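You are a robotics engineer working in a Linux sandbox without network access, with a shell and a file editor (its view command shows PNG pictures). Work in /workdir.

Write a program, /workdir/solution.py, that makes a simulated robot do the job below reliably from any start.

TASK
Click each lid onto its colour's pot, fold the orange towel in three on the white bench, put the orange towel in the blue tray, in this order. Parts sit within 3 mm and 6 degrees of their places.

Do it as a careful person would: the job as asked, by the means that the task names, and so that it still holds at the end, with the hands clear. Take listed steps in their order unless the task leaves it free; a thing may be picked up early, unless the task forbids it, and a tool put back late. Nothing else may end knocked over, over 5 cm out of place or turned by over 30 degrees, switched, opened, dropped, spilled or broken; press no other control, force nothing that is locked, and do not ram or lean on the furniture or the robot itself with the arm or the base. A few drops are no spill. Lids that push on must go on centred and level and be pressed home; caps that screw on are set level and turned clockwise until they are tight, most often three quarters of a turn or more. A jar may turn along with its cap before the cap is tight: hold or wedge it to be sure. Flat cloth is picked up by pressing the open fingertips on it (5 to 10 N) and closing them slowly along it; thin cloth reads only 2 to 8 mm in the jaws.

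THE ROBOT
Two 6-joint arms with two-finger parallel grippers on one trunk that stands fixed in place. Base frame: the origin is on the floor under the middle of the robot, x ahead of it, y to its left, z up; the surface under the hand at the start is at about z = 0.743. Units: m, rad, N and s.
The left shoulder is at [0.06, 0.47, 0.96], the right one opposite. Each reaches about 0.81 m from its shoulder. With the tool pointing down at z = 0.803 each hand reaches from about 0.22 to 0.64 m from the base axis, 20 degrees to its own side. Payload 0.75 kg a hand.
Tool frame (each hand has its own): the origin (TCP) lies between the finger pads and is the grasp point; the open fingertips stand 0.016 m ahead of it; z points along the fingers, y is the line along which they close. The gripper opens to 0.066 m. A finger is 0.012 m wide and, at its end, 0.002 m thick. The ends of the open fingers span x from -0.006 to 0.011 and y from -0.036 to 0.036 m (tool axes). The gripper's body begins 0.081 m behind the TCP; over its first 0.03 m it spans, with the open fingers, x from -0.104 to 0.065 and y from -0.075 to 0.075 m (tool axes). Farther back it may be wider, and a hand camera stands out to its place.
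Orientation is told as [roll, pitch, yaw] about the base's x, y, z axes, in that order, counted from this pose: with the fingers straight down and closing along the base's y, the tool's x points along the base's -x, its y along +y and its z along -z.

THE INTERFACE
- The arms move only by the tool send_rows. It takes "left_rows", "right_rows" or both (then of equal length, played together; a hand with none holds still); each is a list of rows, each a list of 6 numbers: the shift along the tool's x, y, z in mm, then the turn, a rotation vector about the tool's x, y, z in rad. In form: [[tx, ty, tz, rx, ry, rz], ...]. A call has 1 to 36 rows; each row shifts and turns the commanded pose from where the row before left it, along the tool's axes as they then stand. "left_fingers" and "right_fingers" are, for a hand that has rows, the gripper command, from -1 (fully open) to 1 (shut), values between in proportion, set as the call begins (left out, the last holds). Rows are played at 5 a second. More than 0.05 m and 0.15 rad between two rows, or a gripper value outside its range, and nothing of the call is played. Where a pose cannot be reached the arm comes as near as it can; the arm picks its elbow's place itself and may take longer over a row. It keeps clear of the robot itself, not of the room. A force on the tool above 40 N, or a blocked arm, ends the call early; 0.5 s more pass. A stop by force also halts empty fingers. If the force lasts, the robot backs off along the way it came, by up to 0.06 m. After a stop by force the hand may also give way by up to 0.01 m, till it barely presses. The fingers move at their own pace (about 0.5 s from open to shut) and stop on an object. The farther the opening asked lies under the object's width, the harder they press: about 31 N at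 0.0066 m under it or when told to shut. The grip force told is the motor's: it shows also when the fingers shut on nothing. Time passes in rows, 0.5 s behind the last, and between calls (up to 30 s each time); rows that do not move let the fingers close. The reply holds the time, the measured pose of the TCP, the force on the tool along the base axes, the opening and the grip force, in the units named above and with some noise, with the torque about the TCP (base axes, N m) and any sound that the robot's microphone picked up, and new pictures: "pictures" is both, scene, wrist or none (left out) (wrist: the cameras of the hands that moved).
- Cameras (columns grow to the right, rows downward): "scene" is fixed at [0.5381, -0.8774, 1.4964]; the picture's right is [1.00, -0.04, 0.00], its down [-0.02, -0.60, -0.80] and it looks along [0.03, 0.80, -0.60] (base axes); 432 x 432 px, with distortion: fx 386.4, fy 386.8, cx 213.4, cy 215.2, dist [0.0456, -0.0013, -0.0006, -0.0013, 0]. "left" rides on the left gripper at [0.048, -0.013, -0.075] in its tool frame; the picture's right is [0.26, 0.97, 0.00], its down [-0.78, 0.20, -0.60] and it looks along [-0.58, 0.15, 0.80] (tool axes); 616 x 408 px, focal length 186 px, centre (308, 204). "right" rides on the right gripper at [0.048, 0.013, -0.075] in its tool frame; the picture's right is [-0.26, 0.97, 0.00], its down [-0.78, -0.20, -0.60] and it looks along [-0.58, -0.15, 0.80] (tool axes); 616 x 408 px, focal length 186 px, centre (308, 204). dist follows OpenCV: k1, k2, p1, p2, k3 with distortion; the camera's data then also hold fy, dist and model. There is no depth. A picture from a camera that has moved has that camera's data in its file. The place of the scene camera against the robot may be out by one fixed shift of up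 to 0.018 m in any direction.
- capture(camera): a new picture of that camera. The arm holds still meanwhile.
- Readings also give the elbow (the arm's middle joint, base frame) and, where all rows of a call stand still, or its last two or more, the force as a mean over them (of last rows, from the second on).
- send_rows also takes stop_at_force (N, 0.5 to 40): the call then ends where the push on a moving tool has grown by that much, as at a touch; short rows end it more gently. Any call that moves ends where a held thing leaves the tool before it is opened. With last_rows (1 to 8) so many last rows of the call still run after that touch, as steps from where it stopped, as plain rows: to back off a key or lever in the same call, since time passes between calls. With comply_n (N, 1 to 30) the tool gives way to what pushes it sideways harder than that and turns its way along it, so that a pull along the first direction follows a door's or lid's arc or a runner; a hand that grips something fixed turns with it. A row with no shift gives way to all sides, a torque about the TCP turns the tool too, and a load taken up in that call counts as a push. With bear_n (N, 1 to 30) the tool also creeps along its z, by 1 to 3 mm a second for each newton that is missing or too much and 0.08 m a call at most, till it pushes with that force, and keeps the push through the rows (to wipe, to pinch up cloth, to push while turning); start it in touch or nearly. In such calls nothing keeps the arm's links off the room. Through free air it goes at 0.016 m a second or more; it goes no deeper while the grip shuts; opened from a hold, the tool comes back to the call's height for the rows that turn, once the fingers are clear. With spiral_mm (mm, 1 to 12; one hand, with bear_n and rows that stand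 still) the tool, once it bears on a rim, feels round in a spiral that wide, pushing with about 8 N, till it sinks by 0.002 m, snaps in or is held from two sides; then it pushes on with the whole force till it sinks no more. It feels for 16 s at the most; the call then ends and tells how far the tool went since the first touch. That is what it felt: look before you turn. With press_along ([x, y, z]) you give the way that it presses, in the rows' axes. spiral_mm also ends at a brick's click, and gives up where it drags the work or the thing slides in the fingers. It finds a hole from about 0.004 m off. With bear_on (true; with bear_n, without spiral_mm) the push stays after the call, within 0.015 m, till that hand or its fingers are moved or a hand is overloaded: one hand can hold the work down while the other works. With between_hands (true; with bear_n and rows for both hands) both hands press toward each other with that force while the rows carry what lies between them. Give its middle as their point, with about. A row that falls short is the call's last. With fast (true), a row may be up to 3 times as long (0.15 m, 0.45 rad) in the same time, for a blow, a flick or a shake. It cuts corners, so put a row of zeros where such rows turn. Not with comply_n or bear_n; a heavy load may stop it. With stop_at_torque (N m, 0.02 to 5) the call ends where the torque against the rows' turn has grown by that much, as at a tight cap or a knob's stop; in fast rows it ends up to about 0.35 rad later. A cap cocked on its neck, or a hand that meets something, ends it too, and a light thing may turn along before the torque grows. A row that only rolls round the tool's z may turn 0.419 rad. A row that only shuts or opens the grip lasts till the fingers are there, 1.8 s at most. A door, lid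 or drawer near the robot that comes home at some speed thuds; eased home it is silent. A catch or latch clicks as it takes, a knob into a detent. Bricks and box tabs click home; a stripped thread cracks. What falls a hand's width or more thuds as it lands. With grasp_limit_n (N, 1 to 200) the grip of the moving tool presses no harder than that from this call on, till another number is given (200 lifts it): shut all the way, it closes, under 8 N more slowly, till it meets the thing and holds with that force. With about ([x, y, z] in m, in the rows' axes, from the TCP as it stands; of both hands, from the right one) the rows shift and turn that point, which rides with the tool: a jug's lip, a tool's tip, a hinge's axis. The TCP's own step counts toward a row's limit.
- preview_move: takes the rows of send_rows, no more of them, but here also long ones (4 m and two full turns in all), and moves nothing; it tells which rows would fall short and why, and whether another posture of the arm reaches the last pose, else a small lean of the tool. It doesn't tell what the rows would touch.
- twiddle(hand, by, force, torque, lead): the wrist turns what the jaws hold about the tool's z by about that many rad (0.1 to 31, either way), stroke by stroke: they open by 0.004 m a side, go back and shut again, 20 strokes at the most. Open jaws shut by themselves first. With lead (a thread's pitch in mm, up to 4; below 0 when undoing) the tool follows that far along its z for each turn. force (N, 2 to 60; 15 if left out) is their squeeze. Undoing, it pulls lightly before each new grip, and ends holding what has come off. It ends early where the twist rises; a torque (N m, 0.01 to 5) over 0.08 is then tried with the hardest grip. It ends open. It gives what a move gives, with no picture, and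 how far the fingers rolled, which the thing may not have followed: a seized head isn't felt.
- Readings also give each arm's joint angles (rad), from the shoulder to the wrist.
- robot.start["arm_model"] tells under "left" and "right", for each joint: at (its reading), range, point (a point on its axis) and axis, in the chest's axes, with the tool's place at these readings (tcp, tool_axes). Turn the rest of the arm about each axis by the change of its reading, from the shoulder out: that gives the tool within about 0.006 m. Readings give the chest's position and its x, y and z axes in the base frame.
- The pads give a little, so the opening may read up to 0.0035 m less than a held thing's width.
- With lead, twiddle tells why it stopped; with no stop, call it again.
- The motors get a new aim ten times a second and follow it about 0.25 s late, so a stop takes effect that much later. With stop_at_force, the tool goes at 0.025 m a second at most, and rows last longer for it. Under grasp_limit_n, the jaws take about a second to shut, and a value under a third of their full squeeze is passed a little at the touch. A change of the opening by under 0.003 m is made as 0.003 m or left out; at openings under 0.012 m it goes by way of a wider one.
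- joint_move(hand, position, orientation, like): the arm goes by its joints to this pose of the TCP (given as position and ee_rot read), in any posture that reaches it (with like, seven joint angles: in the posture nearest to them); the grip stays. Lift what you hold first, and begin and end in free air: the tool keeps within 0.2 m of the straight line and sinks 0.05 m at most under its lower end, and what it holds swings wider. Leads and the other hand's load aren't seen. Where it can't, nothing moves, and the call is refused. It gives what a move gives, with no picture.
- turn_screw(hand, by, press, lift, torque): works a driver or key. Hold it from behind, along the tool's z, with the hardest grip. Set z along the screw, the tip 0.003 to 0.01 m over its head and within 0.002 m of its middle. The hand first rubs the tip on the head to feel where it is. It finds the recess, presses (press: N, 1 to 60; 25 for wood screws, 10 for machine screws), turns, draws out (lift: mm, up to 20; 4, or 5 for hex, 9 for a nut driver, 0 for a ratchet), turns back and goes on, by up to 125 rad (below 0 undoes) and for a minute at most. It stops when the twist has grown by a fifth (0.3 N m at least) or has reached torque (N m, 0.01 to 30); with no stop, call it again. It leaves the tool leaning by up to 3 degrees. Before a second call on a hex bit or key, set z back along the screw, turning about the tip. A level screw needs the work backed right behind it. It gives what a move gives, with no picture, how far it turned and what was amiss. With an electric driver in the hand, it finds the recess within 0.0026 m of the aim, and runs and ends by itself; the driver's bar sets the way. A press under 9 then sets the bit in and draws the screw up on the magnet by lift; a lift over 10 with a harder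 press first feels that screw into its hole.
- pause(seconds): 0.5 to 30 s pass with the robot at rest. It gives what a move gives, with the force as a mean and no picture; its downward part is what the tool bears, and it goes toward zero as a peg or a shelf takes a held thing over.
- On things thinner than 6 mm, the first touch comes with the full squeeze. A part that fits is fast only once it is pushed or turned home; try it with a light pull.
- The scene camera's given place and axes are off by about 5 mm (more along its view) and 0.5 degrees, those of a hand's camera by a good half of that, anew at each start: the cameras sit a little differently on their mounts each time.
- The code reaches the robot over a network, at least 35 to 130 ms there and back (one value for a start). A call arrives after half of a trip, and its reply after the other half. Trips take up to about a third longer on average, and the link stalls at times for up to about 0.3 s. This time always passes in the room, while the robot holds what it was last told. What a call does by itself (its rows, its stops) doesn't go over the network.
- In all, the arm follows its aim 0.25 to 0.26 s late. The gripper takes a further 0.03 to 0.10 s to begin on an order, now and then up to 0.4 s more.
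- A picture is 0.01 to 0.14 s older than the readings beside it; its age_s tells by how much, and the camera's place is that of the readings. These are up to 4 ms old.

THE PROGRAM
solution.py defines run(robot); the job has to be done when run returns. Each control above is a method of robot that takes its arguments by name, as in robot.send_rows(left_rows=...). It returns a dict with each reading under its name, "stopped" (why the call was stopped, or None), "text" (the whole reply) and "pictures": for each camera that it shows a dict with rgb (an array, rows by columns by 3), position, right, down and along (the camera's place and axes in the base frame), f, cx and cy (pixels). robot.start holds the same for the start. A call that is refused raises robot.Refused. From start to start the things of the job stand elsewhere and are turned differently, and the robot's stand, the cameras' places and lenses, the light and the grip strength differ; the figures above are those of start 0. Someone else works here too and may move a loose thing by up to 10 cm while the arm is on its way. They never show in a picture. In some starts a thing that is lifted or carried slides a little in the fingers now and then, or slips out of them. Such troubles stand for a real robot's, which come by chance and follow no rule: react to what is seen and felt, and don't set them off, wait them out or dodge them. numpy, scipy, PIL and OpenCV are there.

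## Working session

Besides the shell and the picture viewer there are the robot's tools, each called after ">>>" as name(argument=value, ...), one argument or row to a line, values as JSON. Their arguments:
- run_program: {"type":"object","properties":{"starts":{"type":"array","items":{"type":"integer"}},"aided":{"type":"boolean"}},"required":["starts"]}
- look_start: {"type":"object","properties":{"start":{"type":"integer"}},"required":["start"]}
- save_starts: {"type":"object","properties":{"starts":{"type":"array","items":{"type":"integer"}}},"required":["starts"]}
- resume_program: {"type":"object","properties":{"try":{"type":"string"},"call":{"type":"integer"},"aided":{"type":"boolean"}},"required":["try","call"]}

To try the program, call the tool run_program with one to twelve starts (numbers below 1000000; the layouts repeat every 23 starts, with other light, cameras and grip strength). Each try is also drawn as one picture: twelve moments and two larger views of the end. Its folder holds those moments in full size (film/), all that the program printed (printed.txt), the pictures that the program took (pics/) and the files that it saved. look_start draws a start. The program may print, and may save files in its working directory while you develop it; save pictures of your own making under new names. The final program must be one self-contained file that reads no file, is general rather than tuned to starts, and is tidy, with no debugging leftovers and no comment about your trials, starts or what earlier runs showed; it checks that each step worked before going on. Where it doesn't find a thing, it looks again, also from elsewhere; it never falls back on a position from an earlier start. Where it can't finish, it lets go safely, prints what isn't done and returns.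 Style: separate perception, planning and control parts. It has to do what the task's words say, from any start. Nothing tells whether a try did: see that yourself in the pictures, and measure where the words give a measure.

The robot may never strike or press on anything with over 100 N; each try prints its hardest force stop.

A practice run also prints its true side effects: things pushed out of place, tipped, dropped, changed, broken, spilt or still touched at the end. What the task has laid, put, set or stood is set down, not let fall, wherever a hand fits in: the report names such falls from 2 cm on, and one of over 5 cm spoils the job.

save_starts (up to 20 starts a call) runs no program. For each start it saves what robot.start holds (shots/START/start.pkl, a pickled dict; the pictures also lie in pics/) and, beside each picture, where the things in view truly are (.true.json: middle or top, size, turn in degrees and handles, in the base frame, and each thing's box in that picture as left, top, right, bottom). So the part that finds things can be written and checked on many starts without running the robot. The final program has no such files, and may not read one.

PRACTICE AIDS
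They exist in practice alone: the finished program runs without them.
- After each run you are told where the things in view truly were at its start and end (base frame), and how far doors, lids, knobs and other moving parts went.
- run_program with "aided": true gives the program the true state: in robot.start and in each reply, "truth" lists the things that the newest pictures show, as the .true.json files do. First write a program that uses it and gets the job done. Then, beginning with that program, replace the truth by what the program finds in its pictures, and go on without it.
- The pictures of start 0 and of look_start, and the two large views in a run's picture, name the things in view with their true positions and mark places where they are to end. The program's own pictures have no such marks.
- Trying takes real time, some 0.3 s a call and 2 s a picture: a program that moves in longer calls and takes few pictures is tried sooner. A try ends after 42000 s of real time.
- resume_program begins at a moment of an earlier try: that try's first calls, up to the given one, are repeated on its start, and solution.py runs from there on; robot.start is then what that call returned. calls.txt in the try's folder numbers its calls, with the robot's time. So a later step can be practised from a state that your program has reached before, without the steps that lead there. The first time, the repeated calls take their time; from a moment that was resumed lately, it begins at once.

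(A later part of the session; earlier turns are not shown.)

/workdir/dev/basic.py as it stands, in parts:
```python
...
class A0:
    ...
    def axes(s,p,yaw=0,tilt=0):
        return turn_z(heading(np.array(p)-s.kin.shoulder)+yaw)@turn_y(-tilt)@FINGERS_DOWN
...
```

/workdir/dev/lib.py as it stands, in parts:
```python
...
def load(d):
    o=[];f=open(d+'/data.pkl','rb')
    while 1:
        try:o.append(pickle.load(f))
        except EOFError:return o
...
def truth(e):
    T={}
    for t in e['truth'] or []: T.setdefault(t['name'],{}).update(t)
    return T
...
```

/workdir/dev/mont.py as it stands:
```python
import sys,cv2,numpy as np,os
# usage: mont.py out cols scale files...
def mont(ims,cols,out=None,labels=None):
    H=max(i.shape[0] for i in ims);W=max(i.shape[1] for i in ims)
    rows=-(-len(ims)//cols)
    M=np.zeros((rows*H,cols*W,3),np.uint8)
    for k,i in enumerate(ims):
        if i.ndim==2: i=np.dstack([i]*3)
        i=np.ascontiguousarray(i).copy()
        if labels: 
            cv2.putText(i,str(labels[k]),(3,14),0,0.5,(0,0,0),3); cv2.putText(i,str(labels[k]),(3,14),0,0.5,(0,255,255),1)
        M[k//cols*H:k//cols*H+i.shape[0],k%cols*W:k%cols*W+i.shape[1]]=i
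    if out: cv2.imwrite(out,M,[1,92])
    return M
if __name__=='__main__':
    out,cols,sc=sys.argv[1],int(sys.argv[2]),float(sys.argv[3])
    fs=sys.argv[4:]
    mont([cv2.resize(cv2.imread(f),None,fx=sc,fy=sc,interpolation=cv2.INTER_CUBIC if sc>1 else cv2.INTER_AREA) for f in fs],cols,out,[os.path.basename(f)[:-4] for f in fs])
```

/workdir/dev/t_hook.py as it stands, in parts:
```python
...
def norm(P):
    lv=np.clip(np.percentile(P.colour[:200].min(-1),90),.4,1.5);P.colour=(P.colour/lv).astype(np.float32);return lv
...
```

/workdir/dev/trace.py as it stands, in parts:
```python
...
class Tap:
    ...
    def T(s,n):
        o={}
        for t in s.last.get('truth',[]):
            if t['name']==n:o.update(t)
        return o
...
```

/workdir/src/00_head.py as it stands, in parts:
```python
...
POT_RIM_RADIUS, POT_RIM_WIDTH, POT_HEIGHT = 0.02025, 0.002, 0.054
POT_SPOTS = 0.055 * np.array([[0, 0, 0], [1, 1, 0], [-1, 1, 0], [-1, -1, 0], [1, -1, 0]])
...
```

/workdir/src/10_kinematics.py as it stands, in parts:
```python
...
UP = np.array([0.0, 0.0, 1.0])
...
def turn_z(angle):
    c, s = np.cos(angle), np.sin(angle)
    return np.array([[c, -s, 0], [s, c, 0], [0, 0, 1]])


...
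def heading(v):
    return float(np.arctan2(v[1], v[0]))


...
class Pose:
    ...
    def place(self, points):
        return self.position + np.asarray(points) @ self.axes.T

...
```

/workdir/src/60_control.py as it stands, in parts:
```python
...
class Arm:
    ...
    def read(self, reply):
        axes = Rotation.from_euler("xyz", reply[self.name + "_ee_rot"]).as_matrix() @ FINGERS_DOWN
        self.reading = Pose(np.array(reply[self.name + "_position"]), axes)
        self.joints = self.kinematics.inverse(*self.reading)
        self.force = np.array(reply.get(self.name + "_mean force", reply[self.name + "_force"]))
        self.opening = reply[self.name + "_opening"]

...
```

```bash
cd /workdir; cat src/20_camera.py src/30_fitting.py src/40_things.py
```

```text
# ======================================================================================
# Perception: pictures and colours
# ======================================================================================

class Picture:
    """One picture with its camera model and white-balanced colours."""

    def __init__(self, data, usual_white=None):
        self.rgb = np.asarray(data["rgb"], np.float32)
        self.position = np.array(data["position"], float)
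        self.axes = Rotation.from_matrix(np.column_stack([data["right"], data["down"], data["along"]])).as_matrix()
        self.focal = np.array([data["f"], data.get("fy", data["f"])], float)
        self.centre = np.array([data["cx"], data["cy"]], float) - 0.5
        self.dist = np.array(data.get("dist", np.zeros(5)), float)
        self.white = self.bench_colour() if usual_white is None else usual_white * self.exposure(usual_white)
        self.colour = np.minimum(self.rgb / self.white, 255 / self.white.max()).astype(np.float32)
        self.hidden = np.zeros(self.rgb.shape[:2], np.float32)
        self.camera, self.mounting = None, None

    def bench_colour(self):
        """The colour that the white bench has in this picture."""
        x, y = np.meshgrid(np.linspace(0.33, 0.85, 60), np.linspace(-0.2, 0.55, 80))
        pixels = self.project(np.stack([x, y, np.full_like(x, NOMINAL_BENCH_Z)], -1).reshape(-1, 3))
        values = sample(self.rgb, pixels[self.shows(pixels)])
        floor = values.min(1)
        values = values[floor >= 0.7 * np.percentile(floor, 92)]
        unclipped = values[values.max(1) < 250]
        tint = np.median(unit(unclipped if len(unclipped) > 30 else values), axis=0)
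        return tint * np.median(np.linalg.norm(values, axis=1))

    def exposure(self, usual_white):
        """How much brighter than usual the white things are in this picture."""
        colour = np.minimum(self.rgb[::3, ::3] / usual_white, 255 / usual_white.max())
        floor = colour.min(-1)
        greys = floor[(floor > 0.8 * colour.max(-1)) & (floor > 0.65 * np.percentile(floor, 98))]
        return float(np.clip(np.percentile(greys, 70), 0.45, 1.6)) if len(greys) > 100 else 1.0

    def project(self, points):
        local = (np.asarray(points) - self.position) @ self.axes
        xy = local[..., :2] / np.maximum(local[..., 2:], 1e-3)
        if self.dist.any():
            k1, k2, p1, p2, k3 = self.dist
            x, y = np.clip(xy[..., 0], -1.5, 1.5), np.clip(xy[..., 1], -1.5, 1.5)
            r2 = x * x + y * y
            gain = 1 + r2 * (k1 + r2 * (k2 + r2 * k3))
            xy = np.stack([x * gain + 2 * p1 * x * y + p2 * (r2 + 2 * x * x),
                           y * gain + 2 * p2 * x * y + p1 * (r2 + 2 * y * y)], -1)
        return xy * self.focal + self.centre

    def rays(self, pixels):
        xy = (np.asarray(pixels, float) - self.centre) / self.focal
        if self.dist.any():
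            xy = cv2.undistortPoints(xy.reshape(-1, 1, 2), np.eye(3), self.dist).reshape(xy.shape)
        return unit(np.concatenate([xy, np.ones_like(xy[..., :1])], -1) @ self.axes.T)

    def on_plane(self, pixels, point, normal=UP):
        rays = self.rays(pixels)
        reach = (np.asarray(point) - self.position) @ normal / np.minimum(rays @ normal, -1e-3)
        return self.position + rays * reach[..., None]

    def shows(self, pixels, border=1):
        size = np.array(self.rgb.shape[1::-1])
        return np.all((pixels >= border) & (pixels <= size - 1 - border), axis=-1)

    def sees(self, points):
        pixels = self.project(points)
        return self.shows(pixels, 5) & (sample(self.hidden, pixels) < 0.01)

    def hiding(self, mask):
        """The same picture with more of it counted as hidden."""
        other = copy.copy(self)
        other.hidden = np.maximum(self.hidden, mask)
        return other


def sample(image, pixels):
    """Interpolated image values at an array of (column, row) places; zero outside."""
    pixels = np.asarray(pixels, np.float32)
    flat = np.clip(pixels.reshape(-1, 2), -1e4, 1e4)
    grid = np.concatenate([flat, np.zeros((1024 - len(flat) % 1024, 2), np.float32)]).reshape(-1, 1024, 2)
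    values = cv2.remap(image, grid, None, cv2.INTER_LINEAR, borderMode=cv2.BORDER_CONSTANT)
    return values.reshape((-1,) + image.shape[2:])[:len(flat)].reshape(pixels.shape[:-1] + image.shape[2:])


def hsv(colour):
    """Hue in degrees, saturation and value of an array of colours."""
    flat = np.ascontiguousarray(colour, np.float32).reshape(-1, 1, 3)
    return np.moveaxis(cv2.cvtColor(flat, cv2.COLOR_RGB2HSV).reshape(colour.shape), -1, 0)


def has_hue(colour, name, least_saturation=0.3, least_value=0.2):
    hue, saturation, value = hsv(colour)
    middle, width = HUES[name]
    return (np.abs(wrap(hue - middle, 360)) < width) & (saturation > least_saturation) & (value > least_value)


def purity(colour, name):
    """How purely each pixel shows a hue, whatever its brightness; zero on anything grey."""
    pure = cv2.cvtColor(np.float32([[[HUES[name][0] % 360, 1, 1]]]), cv2.COLOR_HSV2RGB)[0, 0]
    return np.maximum(colour @ unit(pure - pure.mean()).astype(np.float32) / (colour.max(-1) + 0.1), 0)


def disc(radius):
    return cv2.getStructuringElement(cv2.MORPH_ELLIPSE, (2 * int(round(radius)) + 1,) * 2)


def morph(mask, operation, radius):
    return cv2.morphologyEx(mask.astype(np.uint8), operation, disc(radius)) > 0


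def regions(mask, least_area=1):
    """The connected parts of a mask, largest first."""
    count, labels, stats, _ = cv2.connectedComponentsWithStats(mask.astype(np.uint8))
    order = sorted(range(1, count), key=lambda k: -stats[k, cv2.CC_STAT_AREA])
    return [labels == k for k in order if stats[k, cv2.CC_STAT_AREA] >= least_area]


class TopView:
    """A picture redrawn from straight above for things at one height; columns run along x, rows along y."""

    def __init__(self, picture, z, low=(0.15, -0.7), high=(1.0, 1.05), cell=0.002):
        self.low, self.cell, self.z = np.array(low, float), cell, z
        x, y = np.meshgrid(*[a + cell * np.arange(round((b - a) / cell)) for a, b in zip(low, high)])
        self.grid = np.stack([x, y], -1)
        pixels = picture.project(np.stack([x, y, np.full_like(x, z)], -1))
        self.colour = sample(picture.colour, pixels)
        self.seen = sample(1 - picture.hidden, pixels) > 0.99

    def place(self, cells):
        return self.low + np.asarray(cells, float) * self.cell

    def cells(self, places):
        return (np.asarray(places, float)[..., :2] - self.low) / self.cell

    def at(self, image, places):
        return sample(np.asarray(image, np.float32), self.cells(places))


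# ======================================================================================
# Perception: fitting known outlines to a picture
# ======================================================================================

LOOSE = [0.04, 0.04, 0.03, 0.08, 0.08, 0.08]
LEVEL = [0.04, 0.04, 0.004, 0.007, 0.007, 0.1]
PERCHED = [0.01, 0.01, 0.004, 0.15, 0.15, 0.001]
IN_HAND = [0.004, 0.004, 0.004, 0.05, 0.05, 0.001]


@dataclass
class Contour:
    """Points on an outline in the thing's own frame, and the detector that finds them in a picture."""
    points: np.ndarray
    tangents: np.ndarray
    outward: np.ndarray
    detect: Callable

    def part(self, chosen):
        return Contour(self.points[chosen], self.tangents[chosen], self.outward[chosen], self.detect)


@dataclass
class Fit(Pose):
    """A fitted pose, its covariance, and for each contour how many of its points were confirmed."""
    covariance: np.ndarray = None
    support: np.ndarray = None


def peak_of(response, steps):
    """For each row, the place and height of its highest inner peak."""
    inner = response[:, 1:-1]
    peaks = np.where((inner >= response[:, :-2]) & (inner >= response[:, 2:]), inner, 0)
    rows, k = np.arange(len(response)), peaks.argmax(1)
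    before, top, after = response[rows, k], response[rows, k + 1], response[rows, k + 2]
    between = np.clip(0.5 * (after - before) / np.maximum(2 * top - before - after, 1e-9), -0.5, 0.5)
    return steps[k + 1] + between * (steps[1] - steps[0]), peaks[rows, k]


def step_detector(picture, channel, least, hidden=None):
    """Finds where a channel falls off most steeply outward, and there the place where the two colours mix evenly."""
    smooth = cv2.GaussianBlur(np.asarray(channel, np.float32), (0, 0), 0.8)
    clear = 1 - (picture.hidden if hidden is None else np.maximum(picture.hidden, hidden))

    def detect(pixels, normals, reach, _):
        steps = np.arange(-reach, reach + 0.01, 0.5)
        line = pixels[:, None] + normals[:, None] * steps[:, None]
        fall = sample(smooth, line - 1.5 * normals[:, None]) - sample(smooth, line + 1.5 * normals[:, None])
        offsets, strength = peak_of(fall, steps)
        edges = pixels + normals * offsets[:, None]
        profile = sample(picture.colour, edges[:, None] + normals[:, None] * np.linspace(-2.25, 2.25, 10)[:, None])
        profile = profile - profile[:, -1:]
        inside = np.sum(profile * profile[:, :1], -1) / (np.sum(profile[:, :1] ** 2, -1) + 1e-6)
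        offsets = offsets + np.clip(0.5 * np.clip(inside, 0, 1).sum(1) - 2.5, -1, 1)
        return offsets, (strength > least) & (sample(clear, edges) > 0.99)
    return detect


def ridge_detector(channel, hidden, width, least):
    """Finds the middle of a bright line of the given width in metres."""
    smooth = cv2.GaussianBlur(np.asarray(channel, np.float32), (0, 0), 0.7)

    def detect(pixels, normals, reach, pixels_per_metre):
        steps = np.arange(-reach, reach + 0.01, 0.5)
        line = pixels[:, None] + normals[:, None] * steps[:, None]
        side = (normals * np.maximum(width * pixels_per_metre, 2.0)[:, None])[:, None]
        middle = (sample(smooth, line - side / 4) + sample(smooth, line) + sample(smooth, line + side / 4)) / 3
        rise = middle - np.maximum(sample(smooth, line - side), sample(smooth, line + side))
        offsets, strength = peak_of(middle * (ndimage.maximum_filter1d(rise, 3) > least), steps)
        return offsets, (strength > 0) & (sample(1 - hidden, pixels + normals * offsets[:, None]) > 0.99)
    return detect


def match_contour(picture, contour, pose, reach):
    """Edge pixels found near a contour, their normals, and which of them count."""
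    points = pose.place(contour.points)
    pixels = picture.project(points)
    tangents = picture.project(points + 1e-4 * contour.tangents @ pose.axes.T) - pixels
    normals = unit(tangents[:, ::-1] * [1, -1])
    scale = np.sum((picture.project(points + 1e-4 * contour.outward @ pose.axes.T) - pixels) * normals, 1) / 1e-4
    normals *= np.sign(scale)[:, None]
    offsets, found = contour.detect(pixels, normals, reach, np.abs(scale))
    edges = pixels + normals * offsets[:, None]
    return edges, normals, found & picture.shows(edges, 5)


def search_reaches(picture, guess, doubt):
    """Search ranges in pixels that narrow from the guess's uncertainty in metres to the edge's own blur."""
    return np.geomspace(np.clip(doubt * picture.focal[0] / distance(guess.position, picture.position), 5, 45), 2.5, 7)


def fit_outline(picture, shape, guess, spread, reaches, least_support):
    """Moves a rigid shape from a guessed pose onto the edges in a picture; None if too few edges agree.

    `shape` gives the contours as seen from a viewpoint in the thing's frame, `spread` is the guess's
    uncertainty (three shifts, three turns) and `reaches` are the search ranges of the rounds in pixels.
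    """
    pose = Fit(guess.position.copy(), guess.axes.copy())
    prior = np.diag(1 / np.square(spread))
    for reach in reaches:
        contours = [contour for contour in shape(pose.local(picture.position)) if len(contour.points)]
        edges, normals, found = map(np.concatenate, zip(*[match_contour(picture, c, pose, reach) for c in contours]))
        model = np.concatenate([c.points for c in contours])
        scale = max(reach / 5, 0.6)
        for _ in range(4):
            points = pose.place(model)
            pixels = picture.project(points)
            miss = np.sum((pixels - edges) * normals, 1)
            slope = np.stack([np.sum((picture.project(points + 1e-5 * e) - pixels) * normals, 1) / 1e-5
                              for e in np.eye(3)], 1)
            jacobian = np.hstack([slope, np.cross(points - pose.position, slope)])
            weighted = jacobian.T * (found / (1 + (miss / scale) ** 2) / (2 * scale) ** 2)
            strayed = np.r_[pose.position - guess.position, turn_vector(pose.axes @ guess.axes.T)]
            pose.covariance = np.linalg.inv(weighted @ jacobian + prior)
            change = -pose.covariance @ (weighted @ miss + prior @ strayed)
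            pose.position, pose.axes = pose.position + change[:3], turn(change[3:]) @ pose.axes
    confirmed = np.split(found & (np.abs(miss) < 1.5), np.cumsum([len(c.points) for c in contours])[:-1])
    pose.support = np.array([part.sum() for part in confirmed])
    return pose if pose.support.sum() >= max(least_support, 0.5 * picture.sees(points).sum()) else None


def circle(radius, count=48):
    """Points and outward directions round a level circle."""
    angles = np.linspace(0, 2 * np.pi, count, endpoint=False)
    outward = np.stack([np.cos(angles), np.sin(angles), np.zeros(count)], 1)
    return outward * radius, outward


def ring(centre, radius, detect):
    points, outward = circle(radius)
    return Contour(centre + points, np.cross(UP, outward), outward, detect)


def rectangle(half, count=24, corner=0.02):
    """Points and outward directions along the sides of a level rectangle, without its corners."""
    points, outward = [], []
    for normal in ([1, 0, 0], [0, 1, 0], [-1, 0, 0], [0, -1, 0]):
        along = np.cross(UP, normal) * (at_height(half, 0) - corner)
        points.append(at_height(half, 0) * normal + np.linspace(-1, 1, count)[:, None] * along)
        outward.append(np.tile(np.array(normal, float), (count, 1)))
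    return np.concatenate(points), np.concatenate(outward)


def prism_contour(base, height, viewpoint, detect, foot_inset=0.0):
    """The silhouette of an upright prism: its foot where a wall faces the viewer, else its top."""
    points, outward = base
    faces_away = np.sum((viewpoint - points - UP * height) * (outward * height - UP * foot_inset), 1) < 0
    return Contour(points + np.where(faces_away[:, None], UP * height, -foot_inset * outward), np.cross(UP, outward),
                   outward, detect)


# ======================================================================================
# Perception: the fingers, the tray, the pot block and the lids
# ======================================================================================

FINGER_EDGES = (((-0.002, 0.0331, 0.012), (-0.0186, 0.0368, -0.045), (-1, -1, 0)),
                ((0.0015, 0.0328, 0.016), (0.0075, 0.0328, 0.016), (0, -1, 1)),
                ((0.0095, 0.0355, 0.013), (0.0172, 0.0469, -0.02), (1, 0, 0)))
FINGER_BODY = np.array([(-0.001, 0, 0.016), (0.009, 0, 0.016), (0.009, 0.002, 0.016), (0.023, 0.022, -0.044),
                        (0.023, 0.003, -0.044), (-0.024, 0.004, -0.064), (0.024, 0.003, -0.066),
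                        (0.025, 0.05, -0.066), (-0.024, 0.05, -0.066)])


def mounted_picture(picture, tool, opening):
    """A hand's picture given in the tool frame, with the camera's true place found from the open fingers."""
    picture.position, picture.axes = tool.relative(picture)
    detect = step_detector(picture, -np.minimum(picture.colour.max(-1), 0.7), 0.08)
    contours = [Contour(np.linspace(a, b, 14) * side, np.tile(unit(np.subtract(b, a)) * side, (14, 1)),
                        np.tile(unit(outward) * side, (14, 1)), detect)
                for a, b, outward in FINGER_EDGES for side in ([1, 1, 1], [1, -1, 1])]
    fit = fit_outline(picture, lambda _: contours, ORIGIN, [0.004] * 6, (30, 20, 10, 5, 3), 58)
    if fit:
        picture.position, picture.axes = fit.relative(picture)
    return picture.hiding(finger_mask(picture, ORIGIN, opening))


def finger_mask(picture, tool, opening):
    """The pixels that the hand's own fingers cover."""
    mask = np.zeros(picture.rgb.shape[:2], np.uint8)
    for side in ([1, 1, 1], [1, -1, 1]):
        pixels = picture.project(tool.place((FINGER_BODY + [0, opening / 2, 0]) * side))
        cv2.fillConvexPoly(mask, cv2.convexHull(np.clip(pixels, -2e4, 2e4).round().astype(np.int32)), 1)
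    return morph(mask, cv2.MORPH_DILATE, 3).astype(np.float32)


def lid_mask(picture, lid, margin):
    mask = np.zeros(picture.rgb.shape[:2], np.uint8)
    points = np.concatenate([circle(LID_RADIUS + margin)[0] + UP * z for z in (-margin / 2, LID_HEIGHT + margin)])
    cv2.fillConvexPoly(mask, cv2.convexHull(picture.project(lid.place(points)).round().astype(np.int32)), 1)
    return mask.astype(np.float32)


def spot_bench(picture):
    """A rough pose of the bench: the rectangle of its size that is white inside and not outside."""
    view = TopView(picture, NOMINAL_BENCH_Z, low=(0.0, -0.9), high=(1.2, 1.3), cell=0.01)
    white = np.where(view.seen, (view.colour.min(-1) > 0.72) & (hsv(view.colour)[1] < 0.15), 0.4).astype(np.float32)
    inner = np.round(2 * BENCH_HALF / view.cell).astype(int) | 1
    best = (0.0, None)
    for yaw in np.arange(-20.0, 21):
        straighten = cv2.getRotationMatrix2D((white.shape[1] / 2, white.shape[0] / 2), yaw, 1)
        straight = cv2.warpAffine(white, straighten, white.shape[::-1], borderValue=0.4) - 0.4
        small, same, large = (cv2.boxFilter(straight, -1, tuple((inner + more).tolist()), normalize=False)
                              for more in (-10, 0, 10))
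        score = 2 * same - small - large
        if score.max() > best[0]:
            row, column = np.unravel_index(score.argmax(), score.shape)
            centre = view.place(cv2.invertAffineTransform(straighten) @ [column, row, 1])
            best = (score.max(), Pose(at_height(centre, NOMINAL_BENCH_Z), turn_z(np.radians(yaw))))
    return best[1]


def fit_bench(picture, guess, doubt):
    vivid = morph(np.ptp(picture.colour, axis=-1) > 0.33, cv2.MORPH_DILATE, 3)
    detect = step_detector(picture, np.clip(picture.colour.min(-1), 0.45, 0.9), 0.08, vivid)
    points, outward = rectangle(BENCH_HALF, 90)
    contours = [Contour(points, np.cross(UP, outward), outward, detect)]
    return fit_outline(picture, lambda _: contours, guess, LOOSE, search_reaches(picture, guess, doubt), 50)


def spot_tray(picture, bench_z):
    """A rough pose of the tray, if the picture shows nearly all of it."""
    view = TopView(picture, bench_z + TRAY_HEIGHT / 2, cell=0.003)
    blue = morph(has_hue(view.colour, "blue", 0.35, 0.3), cv2.MORPH_OPEN, 2)
    for region in regions(blue, 2 * TRAY_HALF.prod() / view.cell ** 2):
        centre, sides, angle = cv2.minAreaRect(view.grid[region].astype(np.float32))
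        if np.allclose(sorted(sides), 2 * TRAY_HALF[::-1], atol=0.07):
            return Pose(at_height(centre, bench_z), turn_z(wrap(np.radians(angle + 90 * (sides[0] < sides[1])), np.pi)))
    return None


def fit_tray(picture, guess, doubt):
    detect = step_detector(picture, np.clip(purity(picture.colour, "blue"), 0.1, 0.28), 0.08)
    base = rectangle(TRAY_HALF)
    return fit_outline(picture, lambda viewpoint: [prism_contour(base, TRAY_HEIGHT, viewpoint, detect, TRAY_FOOT_INSET)],
                       guess, LOOSE, search_reaches(picture, guess, doubt), 40)


def spot_block(picture, bench_z):
    """A rough pose of the block: the five colours in the pots' pattern, on dark wood."""
    view = TopView(picture, bench_z + POT_HEIGHT - 0.008, cell=0.004)
    layers = np.stack([cv2.blur((has_hue(view.colour, name, 0.42, 0.28) & view.seen).astype(np.float32), (7, 7))
                       for name in LID_COLOURS], -1)
    layers = np.maximum(np.sqrt(np.abs(layers)), 0.3 * ~view.seen[..., None])
    wood = cv2.blur(((view.colour.max(-1) < 0.6) & view.seen).astype(np.float32), (35, 35))
    best = (0.0, None)
    for yaw in np.radians(np.arange(0, 90, 5)):
        shifts = np.round(POT_SPOTS @ turn_z(yaw).T / view.cell).astype(int)
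        at_spots = np.stack([np.roll(layers, -shift[1::-1], (0, 1)) for shift in shifts])
        score = np.minimum(at_spots.max(0).mean(-1), at_spots.max(-1).mean(0)) * np.minimum(0.5 + 2 * wood, 1)
        if score.max() > best[0]:
            centre = view.grid[np.unravel_index(score.argmax(), score.shape)]
            best = (score.max(), Pose(at_height(centre, bench_z), turn_z(yaw)))
    return best[1] if best[0] > 0.47 else None


def fit_block(picture, guess, doubt, lids, spread=LOOSE):
    """The block by its outline and, for each pot, its white rim or the top of the lid named in `lids`."""
    value = picture.colour.min(-1)
    vivid = morph(np.ptp(picture.colour, axis=-1) > 0.3, cv2.MORPH_DILATE, 3)
    edge = step_detector(picture, -np.minimum(value, 0.7), 0.1, vivid)
    mouth = step_detector(picture, -np.minimum(value, 0.7), 0.1)
    rim = ridge_detector(value, picture.hidden, POT_RIM_WIDTH, 0.07)
    tops = {pot: step_detector(picture, purity(picture.colour, name), 0.1) for pot, name in lids.items()}

    def pot_contour(pot, viewpoint):
        spot = POT_SPOTS[pot]
        if pot in tops:
            top = ring(at_height(spot, SEATED_LID_TOP), LID_RADIUS - 0.0004, tops[pot])
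            return top.part(np.sum((viewpoint - top.points) * top.outward, 1) < 0)
        if distance(viewpoint, at_height(spot, POT_HEIGHT)) < 0.17:
            return ring(at_height(spot, POT_HEIGHT), POT_RIM_RADIUS - POT_RIM_WIDTH / 2, mouth)
        return ring(at_height(spot, POT_HEIGHT), POT_RIM_RADIUS, rim)

    def shape(viewpoint):
        outline = prism_contour(rectangle(BLOCK_HALF, 24, 0.006), BLOCK_THICKNESS, viewpoint, edge)
        rising = (viewpoint - outline.points) / (viewpoint - outline.points)[:, 2:]
        sight_lines = outline.points + np.linspace(0, POT_HEIGHT - BLOCK_THICKNESS, 5)[:, None, None] * rising
        past_pots = np.linalg.norm((sight_lines[:, :, None] - POT_SPOTS)[..., :2], axis=-1).min((0, 2)) > LID_RADIUS
        return [pot_contour(pot, viewpoint) for pot in range(len(POT_SPOTS))] + [outline.part(past_pots)]
    return fit_outline(picture, shape, guess, spread, search_reaches(picture, guess, doubt), 25)


def pot_colours(picture, block):
    """For each lid colour, how much of each pot's mouth shows that colour."""
    mouth = np.concatenate([circle(radius, 16)[0] for radius in (0.004, 0.009, 0.014)])
    pixels = picture.project(block.place(POT_SPOTS[:, None] + mouth + UP * (POT_HEIGHT - 0.003)))
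    colour, seen = sample(picture.colour, pixels), sample(1 - picture.hidden, pixels)
    return np.array([(has_hue(colour, name) * seen).mean(1) for name in LID_COLOURS])


def assign_pots(picture, block):
    """Which pot has which colour, if at least four of them show theirs."""
    shares, names = pot_colours(picture, block), range(len(LID_COLOURS))
    pots = max(itertools.permutations(names), key=lambda order: shares[names, order].sum())
    return dict(zip(LID_COLOURS, pots)) if np.sum(shares[names, pots] > 0.3) >= 4 else None


def spot_lid(picture, bench_z, name, block):
    """A rough place of a lid that lies loose on the bench."""
    view = TopView(picture, bench_z + LID_HEIGHT * 0.6)
    mask = morph(has_hue(view.colour, name, 0.25, 0.3) & view.seen, cv2.MORPH_OPEN, 5)
    full = np.pi * (LID_RADIUS / view.cell) ** 2
    best = (0.0, None)
    for region in regions(mask, 0.45 * full):
        places = view.grid[region]
        centre = at_height(places.mean(0), bench_z)
        if len(places) > 2.4 * full or np.ptp(places, axis=0).max() > 0.095 or hides(picture, block, centre + UP * 0.01):
            continue
        around = view.at(view.colour, centre + circle(0.045)[0])
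        on_white = np.mean((around.min(-1) > 0.45) & (hsv(around)[1] < 0.22))
        score = on_white * min(len(places) / full, 1) * purity(view.colour[region], name).mean()
        if on_white > 0.25 and score > best[0]:
            best = (score, centre)
    return best[1]


def hides(picture, block, point):
    """Whether the block with its pots stands between the camera and a point."""
    if block is None:
        return False
    solids = [at_height(BLOCK_HALF, 0) * np.sign(POT_SPOTS[1:])]
    solids += [np.concatenate([circle(LID_RADIUS, 12)[0] + at_height(spot, z) for z in (0.01, 0.065)])
               for spot in POT_SPOTS]
    pixel = tuple(map(float, picture.project(point)))
    return any(cv2.pointPolygonTest(cv2.convexHull(picture.project(block.place(solid)).astype(np.float32)), pixel,
                                    False) >= 0 for solid in solids)


def cloth_under_fingers(picture, tool):
    """The share of the ground round the open fingertips that the towel covers."""
    spots = np.concatenate([tool.place(FINGERTIP + [0, side * 0.038, 0]) + circle(0.01, 8)[0] for side in (1, -1)])
    return float(has_hue(sample(picture.colour, picture.project(spots)), "orange").mean())


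def fit_lid(picture, name, guess, doubt, spread=LEVEL):
    """The pose of a lid, by the middle of its underside."""
    detect = step_detector(picture, purity(picture.colour, name), 0.08)
    base = circle(LID_RADIUS, 64)
    return fit_outline(picture, lambda viewpoint: [prism_contour(base, LID_HEIGHT, viewpoint, detect)],
                       guess, spread, search_reaches(picture, guess, doubt), 18)
```

```bash
cd /workdir; cat src/45_survey.py src/55_planning.py src/65_lookout.py; ls runs/014_start5; sed -n 36,52p runs/014_start5/calls.txt | cut -c1-400
```

```text
# ======================================================================================
# Perception: what all sightings say together
# ======================================================================================

class Survey:
    """One Kalman filter over the bench's height, the places of the rigid things and the cameras' errors."""

    JOINT_ERROR = np.radians([2.5, 1.0, 1.0, 5.0, 2.0, 4.0])
    JOINT_PLAY = np.array([0.003, 0.002, 0.002, 0.006, 0.006, 0.006])

    def __init__(self):
        self.slots, self.mean, self.covariance = {}, np.zeros(0), np.zeros((0, 0))
        self.assume("height", [NOMINAL_BENCH_Z], [0.01])
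        self.assume("scene", np.zeros(6), [0.012] * 3 + [0.008] * 3)

    def __contains__(self, name):
        return name in self.slots

    def __getitem__(self, name):
        return self.mean[self.slots[name]]

    @property
    def bench_z(self):
        return float(self["height"][0])

    def pose(self, name):
        return Pose(at_height(self[name], self.bench_z), turn_z(self[name][2]))

    def assume(self, name, mean, spread):
        """Begins an entry afresh."""
        if name not in self:
            self.slots[name] = len(self.mean) + np.arange(len(mean))
            self.mean, self.covariance = np.r_[self.mean, mean], block_diag(self.covariance, np.eye(len(mean)))
        slots = self.slots[name]
        self.mean[slots] = mean
        self.covariance[slots] = self.covariance[:, slots] = 0
        self.covariance[slots, slots] = np.square(spread)

    def update(self, names, misfit, noise, limit=np.inf):
        """Draws the named entries toward a misfit of zero; False if the misfit is too large to be true."""
        slots = np.concatenate([self.slots[name] for name in names])
        miss = misfit(self.mean[slots])
        slope = np.zeros((len(miss), len(self.mean)))
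        slope[:, slots] = derivative(misfit, self.mean[slots])
        weight = np.linalg.inv(slope @ self.covariance @ slope.T + noise)
        surprise = np.sqrt(miss @ weight @ miss)
        if surprise > limit:
            return False
        gain = self.covariance @ slope.T @ weight / max(1.0, surprise / 3) ** 2
        self.mean = self.mean - gain @ miss
        self.covariance = self.covariance - gain @ slope @ self.covariance
        return True

    def add_arm(self, name, kinematics):
        """An arm's joints are off by degrees, but such that its fingertips are off by millimetres only."""
        self.assume(name, np.zeros(6), self.JOINT_ERROR)
        place = at_height(kinematics.shoulder + [0.45, 0, 0], NOMINAL_BENCH_Z + 0.05)
        slope = kinematics.jacobian(kinematics.inverse(place, FINGERS_DOWN))[:3]
        self.update([name], lambda offsets: slope @ offsets, np.eye(3) * 0.007 ** 2)

    def aim(self, picture):
        picture.position, picture.axes = picture.mounting(self[picture.camera])

    def sight(self, name, picture, fit, loose=True):
        """Takes in a thing's fitted pose. A loose thing that is not where it was has been moved."""
        seen = Pose(picture.position, picture.axes).relative(fit)

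        def misfit(values):
            pose = picture.mounting(values[:6]).carry(seen)
            return np.r_[pose.position - at_height(values[7:9], values[6]), turn_vector(pose.axes @ turn_z(-values[9]))]

        place = np.r_[fit.position[:2], heading(fit.axes[:, 0])]
        play = derivative(misfit, np.r_[self[picture.camera], self.bench_z, place])[:, :6] * self.JOINT_PLAY
        noise = 4 * fit.covariance + play @ play.T + np.diag(np.square([0.0015] * 3 + [0.003] * 3))
        names = [picture.camera, "height", name]
        if name not in self or not self.update(names, misfit, noise, 6.0) and loose:
            self.assume(name, place, [0.1, 0.1, 0.5])
            self.update(names, misfit, noise, 6.0)
        self.aim(picture)
        fit.position, fit.axes = Pose(picture.position, picture.axes).carry(seen)


def derivative(function, values, step=1e-5):
    here = function(values)
    return np.column_stack([(function(values + step * e) - here) / step for e in np.eye(len(values))])


# ======================================================================================
# Planning: where a hand can go
# ======================================================================================

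FINGERTIP = np.array([0.004, 0.0, 0.016])
HAND_OUTLINE = np.array([(x, side * y, z) for side in (1, -1) for x, y, z in (
    (0.03, 0.075, -0.07), (-0.03, 0.075, -0.07), (0.03, 0.075, -0.111), (-0.03, 0.075, -0.111),
    (-0.104, 0.025, -0.1), (-0.11, 0.025, -0.13), (0.065, 0.025, -0.072), (0.04, 0.045, -0.22), (-0.04, 0.045, -0.22))])


def cheapest(options):
    """Of pairs of cost and choice, the one that costs least."""
    return min(options, key=lambda option: option[0], default=(np.inf, None))


def tool_pose(tip, yaw, tilt, spin=0.0):
    """The fingertips at a point and pointing forward along a heading by `tilt`; `spin` turns the jaws."""
    axes = turn_z(yaw) @ turn_y(-tilt) @ turn_z(spin) @ FINGERS_DOWN
    return Pose(np.asarray(tip, float) - axes @ FINGERTIP, axes)


def clearance(survey, points):
    """How far points stay from the bench, from what may stand beyond its far edges, and from tray and block."""
    on_bench = survey.pose("bench").local(points)
    gaps = [BENCH_HALF[0] - on_bench[:, 0], BENCH_HALF[1] - np.abs(on_bench[:, 1]), on_bench[:, 2]]
    for name, half, height in (("tray", TRAY_HALF, TRAY_HEIGHT), ("block", BLOCK_HALF, SEATED_LID_TOP)):
        if name in survey:
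            gaps.append(np.max(np.abs(survey.pose(name).local(points)) - at_height(half, height), axis=1))
    return float(np.min(gaps))


def strain(survey, kinematics, tool, lift=0.0):
    """Zero where the hand fits and the arm reaches, also when raised by `lift`; more the worse it is."""
    margin = min(kinematics.margin(*tool.raised(height)) for height in {0.0, lift})
    return 20 * max(0.09 - margin, 0) + 200 * max(0.008 - clearance(survey, tool.place(HAND_OUTLINE)), 0)


def easiest_yaw(survey, kinematics, tip, tilt, lift, hindrance=lambda tool: 0.0):
    """The cost and the pose of the best heading for a tilt at a point."""
    outward = heading(tip - kinematics.shoulder)
    options = [(tool_pose(tip, outward + off, tilt), off) for off in np.radians(np.arange(-90, 91, 15))]
    return cheapest((strain(survey, kinematics, tool, lift) + 0.3 * abs(off) + hindrance(tool), tool)
                    for tool, off in options)


def plan_tilt(survey, kinematics, tips, lift, liked=0.0):
    """The tilt, one for all the points, that suits the arm best; with its cost."""
    return min((sum(easiest_yaw(survey, kinematics, tip, tilt, lift)[0] for tip in tips) + abs(tilt - liked), tilt)
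               for tilt in np.radians(np.arange(0, 53, 4)))


def plan_view(survey, kinematics, lens, points):
    """A near and steep pose that has all the points in sight; `lens` is the hand's picture in the tool frame."""
    target = points.mean(0)
    outward = heading(target - kinematics.shoulder)
    options = []
    for tilt, off in itertools.product(np.radians(np.arange(0, 57, 4)), np.radians(np.arange(-60, 61, 15))):
        axes = tool_pose(target, outward + off, tilt).axes
        reach, ahead = (grid.ravel() for grid in np.meshgrid(np.arange(0.24, 0.65, 0.04), np.arange(0, 0.45, 0.07)))
        sights = unit(np.column_stack([-ahead, 0 * ahead, 1 + 0 * ahead]))
        eyes = target - reach[:, None] * sights @ axes.T
        places = eyes - axes @ lens.position
        coarseness = np.sum((points - eyes[:, None]) ** 2, -1).max(1) / (eyes - target)[:, 2]
        costs = 20 * np.mean(~lens.sees((points - places[:, None]) @ axes), 1) + 3 * coarseness + 0.1 * abs(off)
        options += [(cost, Pose(place, axes)) for cost, place in zip(costs, places)]
    best = (np.inf, None)
    for cost, tool in sorted(options, key=lambda option: option[0]):
        if cost < best[0]:
            best = cheapest([best, (cost + strain(survey, kinematics, tool), tool)])
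    return best[1]


def swing(kinematics, start, goal, floor):
    """Poses that lead from one to another by even turns of the joints, with the fingertips above a floor."""
    def aloft(pose):
        return pose.raised(max(floor - pose.place(FINGERTIP)[2], 0))
    ends = [kinematics.within_reach(kinematics.inverse(*aloft(pose))) for pose in (start, goal)]
    return [aloft(Pose(*kinematics.forward(q))) for q in np.linspace(*ends, 7)] + [goal]


# ======================================================================================
# Control: looking about
# ======================================================================================

class Unfinished(Exception):
    """A step of the job can't be done."""


class Lookout:
    """Takes the cameras to where they are needed and keeps the survey up to date."""

    def __init__(self, rig):
        self.rig, self.survey = rig, rig.survey

    def begin(self):
        """Finds the bench, and by its edges the errors of all three cameras."""
        for arm in (None, self.rig.right, self.rig.left):
            self.look(arm, doubt=0.07 if arm else 0.04)
        if "bench" not in self.survey:
            raise Unfinished("the white bench was not found")

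    def look(self, arm=None, doubt=0.025):
        picture = self.rig.hand_picture(arm) if arm else self.rig.scene_picture()
        if arm and arm.holds_lid:
            picture = picture.hiding(lid_mask(picture, arm.pose.carry(arm.load), 0.004))
        guess = self.survey.pose("bench") if "bench" in self.survey else spot_bench(picture)
        self.rig.sight("bench", picture, guess and fit_bench(picture, guess, doubt))
        return picture

    def look_at(self, arm, points):
        """Takes a hand to where its camera sees all the points, and looks."""
        lens = arm.lens.hiding(lid_mask(arm.lens, arm.load, 0.004)) if arm.holds_lid else arm.lens
        self.rig.travel({arm: plan_view(self.survey, arm.kinematics, lens, points)},
                        opening=None if arm.holds_lid else FULL_OPENING)
        return self.look(arm)

    def look_around(self, arm, place, radius):
        return self.look_at(arm, at_height(place, self.survey.bench_z) + circle(radius, 24)[0])

    def pictures(self, arm):
        """Pictures for a search: from the cameras where they are, then from elsewhere with one hand."""
        for camera in (arm, None, self.rig.other(arm)):
            yield self.look(camera)
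        for ahead, aside in ((0.3, -0.3), (0.33, 0.05), (0.6, 0.0), (0.58, -0.3), (0.4, 0.25)):
            yield self.look_around(arm, arm.kinematics.shoulder + [ahead, aside * arm.kinematics.side, 0], 0.15)
        yield self.look()

    def find_tray(self):
        for picture in self.pictures(self.rig.right):
            if self.sight_tray(picture) and self.sight_tray(self.look_into_tray()):
                return
        raise Unfinished("the blue tray was not found")

    def look_into_tray(self):
        return self.look_at(self.rig.right, self.survey.pose("tray").place(rectangle(TRAY_HALF + 0.02, 6, 0)[0]))

    def sight_tray(self, picture):
        guess = spot_tray(picture, self.survey.bench_z)
        return self.rig.sight("tray", picture, guess and fit_tray(picture, guess, 0.03))


calls.txt
data.pkl
film
film.png
log.txt
pics
printed.txt
solution.py
state458.pkl
36 46.8 s capture
37 48.4 s send_rows
38 49.4 s send_rows
39 50.2 s send_rows
40 50.2 s capture
41 53.0 s send_rows
42 53.1 s capture
43 54.8 s send_rows
44 54.9 s capture
45 56.6 s send_rows
46 57.5 s send_rows
47 58.5 s send_rows
48 59.4 s send_rows
49 60.3 s send_rows
50 60.4 s capture
51 63.2 s send_rows
52 63.2 s capture
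```

```bash
cd /workdir/dev; cat t_hook.py; cat > t.py <<'E'
from lib import *
import re
for s in (5,15,7):
    D=load(f'../runs/014_start{s}');log=open(f'../runs/014_start{s}/log.txt').read()
    print('==',s)
    for m in re.finditer(r'#(\d+) \d+s > hook (\w+) Pose\[([^\]]*)\] Pose\[([^\]]*)\]\n(?:.*TEXT.*\n)*.*before est \[([^\]]*)\] true \[([^\]]*)\]',log):
        n=int(m[1]);e=[e for e in D if e['n']==n][0];T=truth(e);b=T['paint pot block'];l=T[m[2]+' pot lid']
        rim=np.array(m[3].split(),float);g=np.array(m[4].split(),float);tool=Pose(*e['pose'])
        R=Pose(np.array(b['centre'])-UP*.027,turn_z(np.radians(b['yaw']))).place(POT_SPOTS+UP*POT_HEIGHT);r=R[np.argmin(np.linalg.norm(R-rim,axis=1))]
        level=turn_z(heading(np.cross(tool.axes[:,1],UP)))
        lid=tool.position-level@g
        print(n,m[2][:3],'q',e['joints'].round(2),'rimerr',((r-rim)@level*1000).round(),'liderr',((np.array(l['centre'])-UP*.008-lid)@level*1000).round(),'before',np.array(m[6].split(),float)-np.array(m[5].split(),float))
E
python t.py | head -70
```

```text
from lib import *
import re
def norm(P):
    lv=np.clip(np.percentile(P.colour[:200].min(-1),90),.4,1.5);P.colour=(P.colour/lv).astype(np.float32);return lv
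for s in (1,2,3,5,6,8,9,10,11,16):
    D={e['n']:e for e in load(f'../runs/013_start{s}')};on=[]
    for n,name,res in re.findall(r'#(\d+) \d+s > hook (\w+).*?< hook (\w+)',open(f'../runs/013_start{s}/log.txt').read(),re.S):
        e=D[int(n)];P=pic(e);T=truth(e);tool=Pose(*e['pose']);b=T['paint pot block'];l=T.get(name+' pot lid')
        level=turn_z(heading(np.cross(tool.axes[:,1],UP)))
        lid=fit_lid(P,name,Pose(tool.place(FINGERTIP)-UP*.0045,level),.007,IN_HAND)
        rim=np.array([float(x) for x in re.search(r'#%s \d+s > hook \w+ Pose\[(.*?)\]'%n,open(f'../runs/013_start{s}/log.txt').read()).group(1).split()])
        B=Pose(np.array(b['centre'])-UP*.027,turn_z(np.radians(b['yaw'])));R=B.place(POT_SPOTS+UP*POT_HEIGHT);tr=R[np.argmin(np.linalg.norm(R-rim,axis=1))]
        if l is None: continue
        tl=np.array(l['centre'])-UP*.008
        if res=='False' or s in(5,8,16): print(s,n,name,res,'tilt %d'%np.degrees(np.arccos(-tool.axes[2,2])),'relerr',(((rim-lid.position)-(tr-tl))@level*1000).round(1),'liderr',((lid.position-tl)@level*1000).round(),'lidtilt',l.get('tilt'),np.degrees(turn_vector(level.T@lid.axes))[:2].round(),'grip',(lid.local(tool.place(FINGERTIP))*1000).round(1))
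== 5
18 red q [-0.03  0.76  1.05 -0.05  1.21  0.05] rimerr [10. -3.  3.] liderr [10. -3.  3.] before [-2.8 -0.1 -1. ]
36 yel q [ 0.03  1.18  0.34 -0.06  1.53  0.05] rimerr [ -0. -11.   1.] liderr [ -1. -12.   2.] before [6.4 8.2 2.3]
44 yel q [ 0.04  1.18  0.34 -0.05  1.53  0.05] rimerr [ 0. -9.  2.] liderr [ -1. -10.   3.] before [4.4 8.4 1.9]
54 yel q [ 0.03  1.18  0.29 -0.05  1.55  0.05] rimerr [-1. -9.  3.] liderr [-3. -9.  4.] before [5.5 9.1 2.9]
61 yel q [ 0.03  1.18  0.31 -0.05  1.54  0.04] rimerr [-1. -8.  3.] liderr [-3. -8.  5.] before [4.6 9.5 3.3]
79 gre q [ 0.17  0.66  1.23 -0.05  1.13  0.04] rimerr [5. 3. 5.] liderr [6. 3. 5.] before [-4.9 -0.1 -1.1]
113 blu q [ 0.1   0.97  0.64 -0.05  1.41  0.05] rimerr [ 6. -1.  4.] liderr [ 5. -1.  5.] before [-3.8  1.3  0. ]
139 pur q [ 0.21  1.2   0.2  -0.06  1.66  0.05] rimerr [ 0. -1.  3.] liderr [-0. -1.  4.] before [3.4 3.9 1.9]
148 pur q [ 0.2   1.17  0.35 -0.06  1.59  0.05] rimerr [ 0. -7.  3.] liderr [ 0. -8.  5.] before [1.5 9.2 2.7]
158 pur q [ 0.21  1.16  0.37 -0.06  1.58  0.04] rimerr [ 0. -7.  3.] liderr [-0. -8.  5.] before [1.2 8.9 2.2]
168 pur q [ 0.21  1.18  0.36 -0.05  1.58  0.04] rimerr [ 1. -6.  3.] liderr [-0. -5.  6.] before [1.  8.3 2.7]
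186 yel q [ 0.03  1.17  0.29 -0.07  1.48  0.06] rimerr [-1. -9.  3.] liderr [-1. -8.  3.] before [4.8 7.9 1.9]
196 yel q [ 0.03  1.19  0.21 -0.05  1.52  0.04] rimerr [-1. -5.  3.] liderr [-3. -4.  5.] before [2.4 3.7 2.4]
205 yel q [ 0.03  1.17  0.32 -0.06  1.47  0.05] rimerr [ -1. -10.   3.] liderr [-2. -9.  6.] before [3.1 8.7 3.4]
213 yel q [ 0.03  1.17  0.28 -0.05  1.49  0.05] rimerr [-1. -9.  3.] liderr [-3. -8.  5.] before [3.3 8.8 3.7]
232 pur q [ 0.2   1.17  0.38 -0.07  1.58  0.05] rimerr [ 1. -7.  2.] liderr [ 2. -6.  2.] before [3.  7.6 2.2]
242 pur q [ 0.21  1.18  0.26 -0.05  1.63  0.05] rimerr [-2. -8.  2.] liderr [-1. -7.  2.] before [5.  9.4 1.3]
252 pur q [ 0.2   1.15  0.42 -0.06  1.55  0.06] rimerr [ 1. -6.  3.] liderr [ 1. -6.  4.] before [0.8 6.6 1.6]
262 pur q [ 0.2   1.15  0.36 -0.06  1.58  0.05] rimerr [-0. -9.  3.] liderr [ 2. -8.  3.] before [ 2.9 10.5  1.8]
280 yel q [ 0.03  1.17  0.33 -0.09  1.46  0.06] rimerr [ -1. -10.   3.] liderr [ -1. -10.   4.] before [2.6 8.4 1.2]
290 yel q [ 0.03  1.19  0.3  -0.06  1.47  0.04] rimerr [ -2. -11.   3.] liderr [ -1. -10.   5.] before [3.5 8.8 2.3]
300 yel q [ 0.03  1.16  0.34 -0.07  1.45  0.04] rimerr [ -1. -10.   2.] liderr [ -1. -10.   3.] before [2.  8.2 3.4]
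309 yel q [ 0.03  1.15  0.35 -0.06  1.45  0.04] rimerr [ -1. -10.   3.] liderr [ -2. -10.   5.] before [2.3 8.1 3.1]
328 pur q [ 0.2   1.15  0.37 -0.07  1.58  0.05] rimerr [ 1. -9.  3.] liderr [ 1. -8.  4.] before [1.9 9.8 1.4]
338 pur q [ 0.2   1.18  0.33 -0.06  1.59  0.05] rimerr [-0. -9.  3.] liderr [-1. -9.  4.] before [2.2 9.4 2.4]
346 pur q [ 0.2   1.18  0.33 -0.06  1.59  0.05] rimerr [-0. -9.  3.] liderr [ -0. -10.   4.] before [ 2.3 10.2  2.2]
356 pur q [ 0.2   1.16  0.39 -0.06  1.56  0.05] rimerr [ 0. -8.  3.] liderr [ 1. -8.  4.] before [3.9 9.5 1.8]
374 yel q [ 0.03  1.18  0.28 -0.06  1.48  0.05] rimerr [ -1. -11.   2.] liderr [ -2. -11.   5.] before [3.  8.2 2.3]
381 yel q [ 0.03  1.16  0.34 -0.06  1.45  0.05] rimerr [ -1. -10.   3.] liderr [ -0. -11.   4.] before [4.8 9.  2.7]
391 yel q [ 0.03  1.16  0.3  -0.05  1.47  0.05] rimerr [ -1. -11.   3.] liderr [ -2. -11.   5.] before [3.1 8.3 2.6]
401 yel q [ 0.03  1.17  0.31 -0.06  1.47  0.05] rimerr [ -1. -10.   3.] liderr [ -2. -11.   4.] before [2.8 7.9 2.2]
417 pur q [ 0.21  1.18  0.23 -0.06  1.64  0.06] rimerr [-1. -1.  3.] liderr [-0. -1.  4.] before [ 3.7 -0.3  1.3]
== 15
22 red q [ 0.14  1.    0.63  0.01  1.47 -0.05] rimerr [-6.  1.  1.] liderr [-6.  0.  0.] before [-0.7 -0.3  0. ]
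48 yel q [-0.05  0.77  1.09 -0.02  1.13 -0.04] rimerr [-6.  2.  2.] liderr [-6.  2.  2.] before [-2.1  0.5 -0.1]
74 gre q [ 0.12  1.18  0.41  0.03  1.29 -0.06] rimerr [-6. -3.  2.] liderr [-8. -5.  4.] before [-5.1  3.8  1. ]
84 gre q [ 0.11  1.21  0.37  0.01  1.32 -0.05] rimerr [-5. -5.  2.] liderr [-7. -5.  4.] before [-6.   6.5  1.1]
94 gre q [ 0.11  1.22  0.37  0.01  1.32 -0.05] rimerr [-6. -5.  2.] liderr [-7. -7.  2.] before [-4.2  6.3  0.1]
104 gre q [ 0.11  1.22  0.37  0.01  1.31 -0.05] rimerr [-5. -3.  2.] liderr [-6. -3.  3.] before [-4.2  5.4  1. ]
120 blu q [ 0.04  0.65  1.34  0.01  0.6  -0.06] rimerr [-7.  4.  3.] liderr [-8.  3.  2.] before [-1.5 -0.1 -1.6]
146 pur q [-0.06  1.22  0.28  0.01  1.42 -0.06] rimerr [-4. -6.  2.] liderr [-6. -5.  6.] before [-7.1  8.5  2.3]
155 pur q [-0.05  1.23  0.25  0.01  1.44 -0.06] rimerr [-4. -3.  2.] liderr [-5. -1.  5.] before [-6.3  4.4  1.9]
181 gre q [ 0.11  1.23  0.29  0.03  1.35 -0.06] rimerr [-4. -9.  2.] liderr [-7. -9.  3.] before [-6.3  7.9  1.1]
191 gre q [ 0.11  1.21  0.4   0.01  1.3  -0.05] rimerr [-6. -5.  2.] liderr [-7. -5.  3.] before [-4.5  5.3  1.2]
200 gre q [ 0.1   1.22  0.34  0.01  1.33 -0.05] rimerr [-5. -7.  2.] liderr [-4. -8.  2.] before [-4.5  7.6  0.5]
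209 gre q [ 0.1   1.2   0.36  0.01  1.32 -0.05] rimerr [-6. -7.  2.] liderr [-6. -7.  2.] before [-4.9  6.9  0.7]
233 gre q [ 0.07  0.96  0.74  0.02  0.98 -0.05] rimerr [-8. -0.  1.] liderr [-9. -0.  2.] before [-3.2  0.   0.5]
== 7
17 red q [ 0.43  1.21  0.27 -0.05  1.5   0.01] rimerr [-1. -5.  2.] liderr [-3. -5.  3.] before [-7.4  8.1 -0.5]
27 red q [ 0.42  1.21  0.31 -0.05  1.49  0.01] rimerr [-6. -6.  3.] liderr [-6. -6.  2.] before [-2.7  9.3  0.2]
37 red q [ 0.42  1.2   0.33 -0.05  1.48  0.02] rimerr [-7. -5.  3.] liderr [-7. -6.  5.] before [-5.6  8.6  1.9]
47 red q [ 0.42  1.21  0.32 -0.06  1.48  0.02] rimerr [-7. -5.  4.] liderr [-2. -6.  4.] before [-2.2  9.   0.6]
65 yel q [ 0.25  1.24  0.29 -0.07  1.35  0.02] rimerr [-1. -2.  0.] liderr [-1. -3.  0.] before [-4.5 12.2  2. ]
75 yel q [ 0.26  1.23  0.34 -0.04  1.33 -0.01] rimerr [-3.  2.  1.] liderr [-3. -2.  2.] before [-4.9 10.   1.9]
82 yel q [ 0.25  1.22  0.32 -0.04  1.34 -0.01] rimerr [-2.  2.  0.] liderr [-6. -1.  1.] before [-7.8 10.3  2.9]
92 yel q [ 0.25  1.19  0.38 -0.04  1.31 -0.01] rimerr [-3.  3.  1.] liderr [-3.  3.  1.] before [-4.6 10.1  1.8]
110 gre q [ 0.46  0.99  0.81 -0.04  0.51 -0.01] rimerr [-6.  9.  4.] liderr [-7. 10.  5.] before [-0.5 -3.1 -1.3]
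120 gre q [ 0.45  1.    0.82 -0.04  0.52 -0.  ] rimerr [-6.  9.  3.] liderr [-9.  9.  3.] before [-1.5 -7.  -1.2]
130 gre q [ 0.47  1.05  0.78 -0.06  0.54  0.02] rimerr [-7.  6.  3.] liderr [-9.  7.  2.] before [0.6 0.2 0.1]
153 blu q [ 0.35  0.99  0.76  0.08  0.75 -0.15] rimerr [-21.   5.  -6.] liderr [-20.   4.  -8.] before [ 7.3 -7.9  1.8]
162 blu q [ 0.36  1.01  0.82  0.08  0.6  -0.15] rimerr [-19.   5.  -7.] liderr [-19.   5.  -8.] before [ 10.8 -15.    4.8]
279 yel q [ 0.01  0.15  1.06  0.08  1.45 -0.13] rimerr [-37.   8.  -7.] liderr [-14.   8.  -4.] before [23.1  0.8  1.3]
289 yel q [ 0.23  0.86  0.81  0.08  1.03 -0.08] rimerr [-23.   9.  -5.] liderr [-15.   9.  -4.] before [ 6.1  0.2 -2.4]
326 blu q [ 0.39  0.99  0.86  0.08  0.42 -0.15] rimerr [-16.   6. -11.] liderr [-18.   7. -11.] before [ 8.9 -6.2 12.3]
407 red q [ 0.29  0.37  0.98  0.08  1.32 -0.08] rimerr [-24.   7.  -8.] liderr [-12.   6.  -6.] before [9.3 1.  0.5]
417 red q [ 0.44  1.02  0.77  0.08  0.83 -0.08] rimerr [-15.   6.  -9.] liderr [-12.   9.  -9.] before [3.1 1.3 0.6]
454 yel q [ 0.32  0.99  0.78  0.09  0.69 -0.16] rimerr [-16.   6.  -9.] liderr [-16.   8.  -8.] before [-0.1 -2.2  1.6]
468 yel q [ 0.32  0.88  0.78  0.09  0.83 -0.14] rimerr [-17.   7.  -9.] liderr [-17.   7.  -7.] before [ 0.6 -1.9  2.6]
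493 gre q [ 0.49  1.12  0.52  0.08  0.62 -0.12] rimerr [-15.   5.  -9.] liderr [-16.   4.  -9.] before [-2.3  0.4  0.2]Exception ignored on flushing sys.stdout:
BrokenPipeError: [Errno 32] Broken pipe
```

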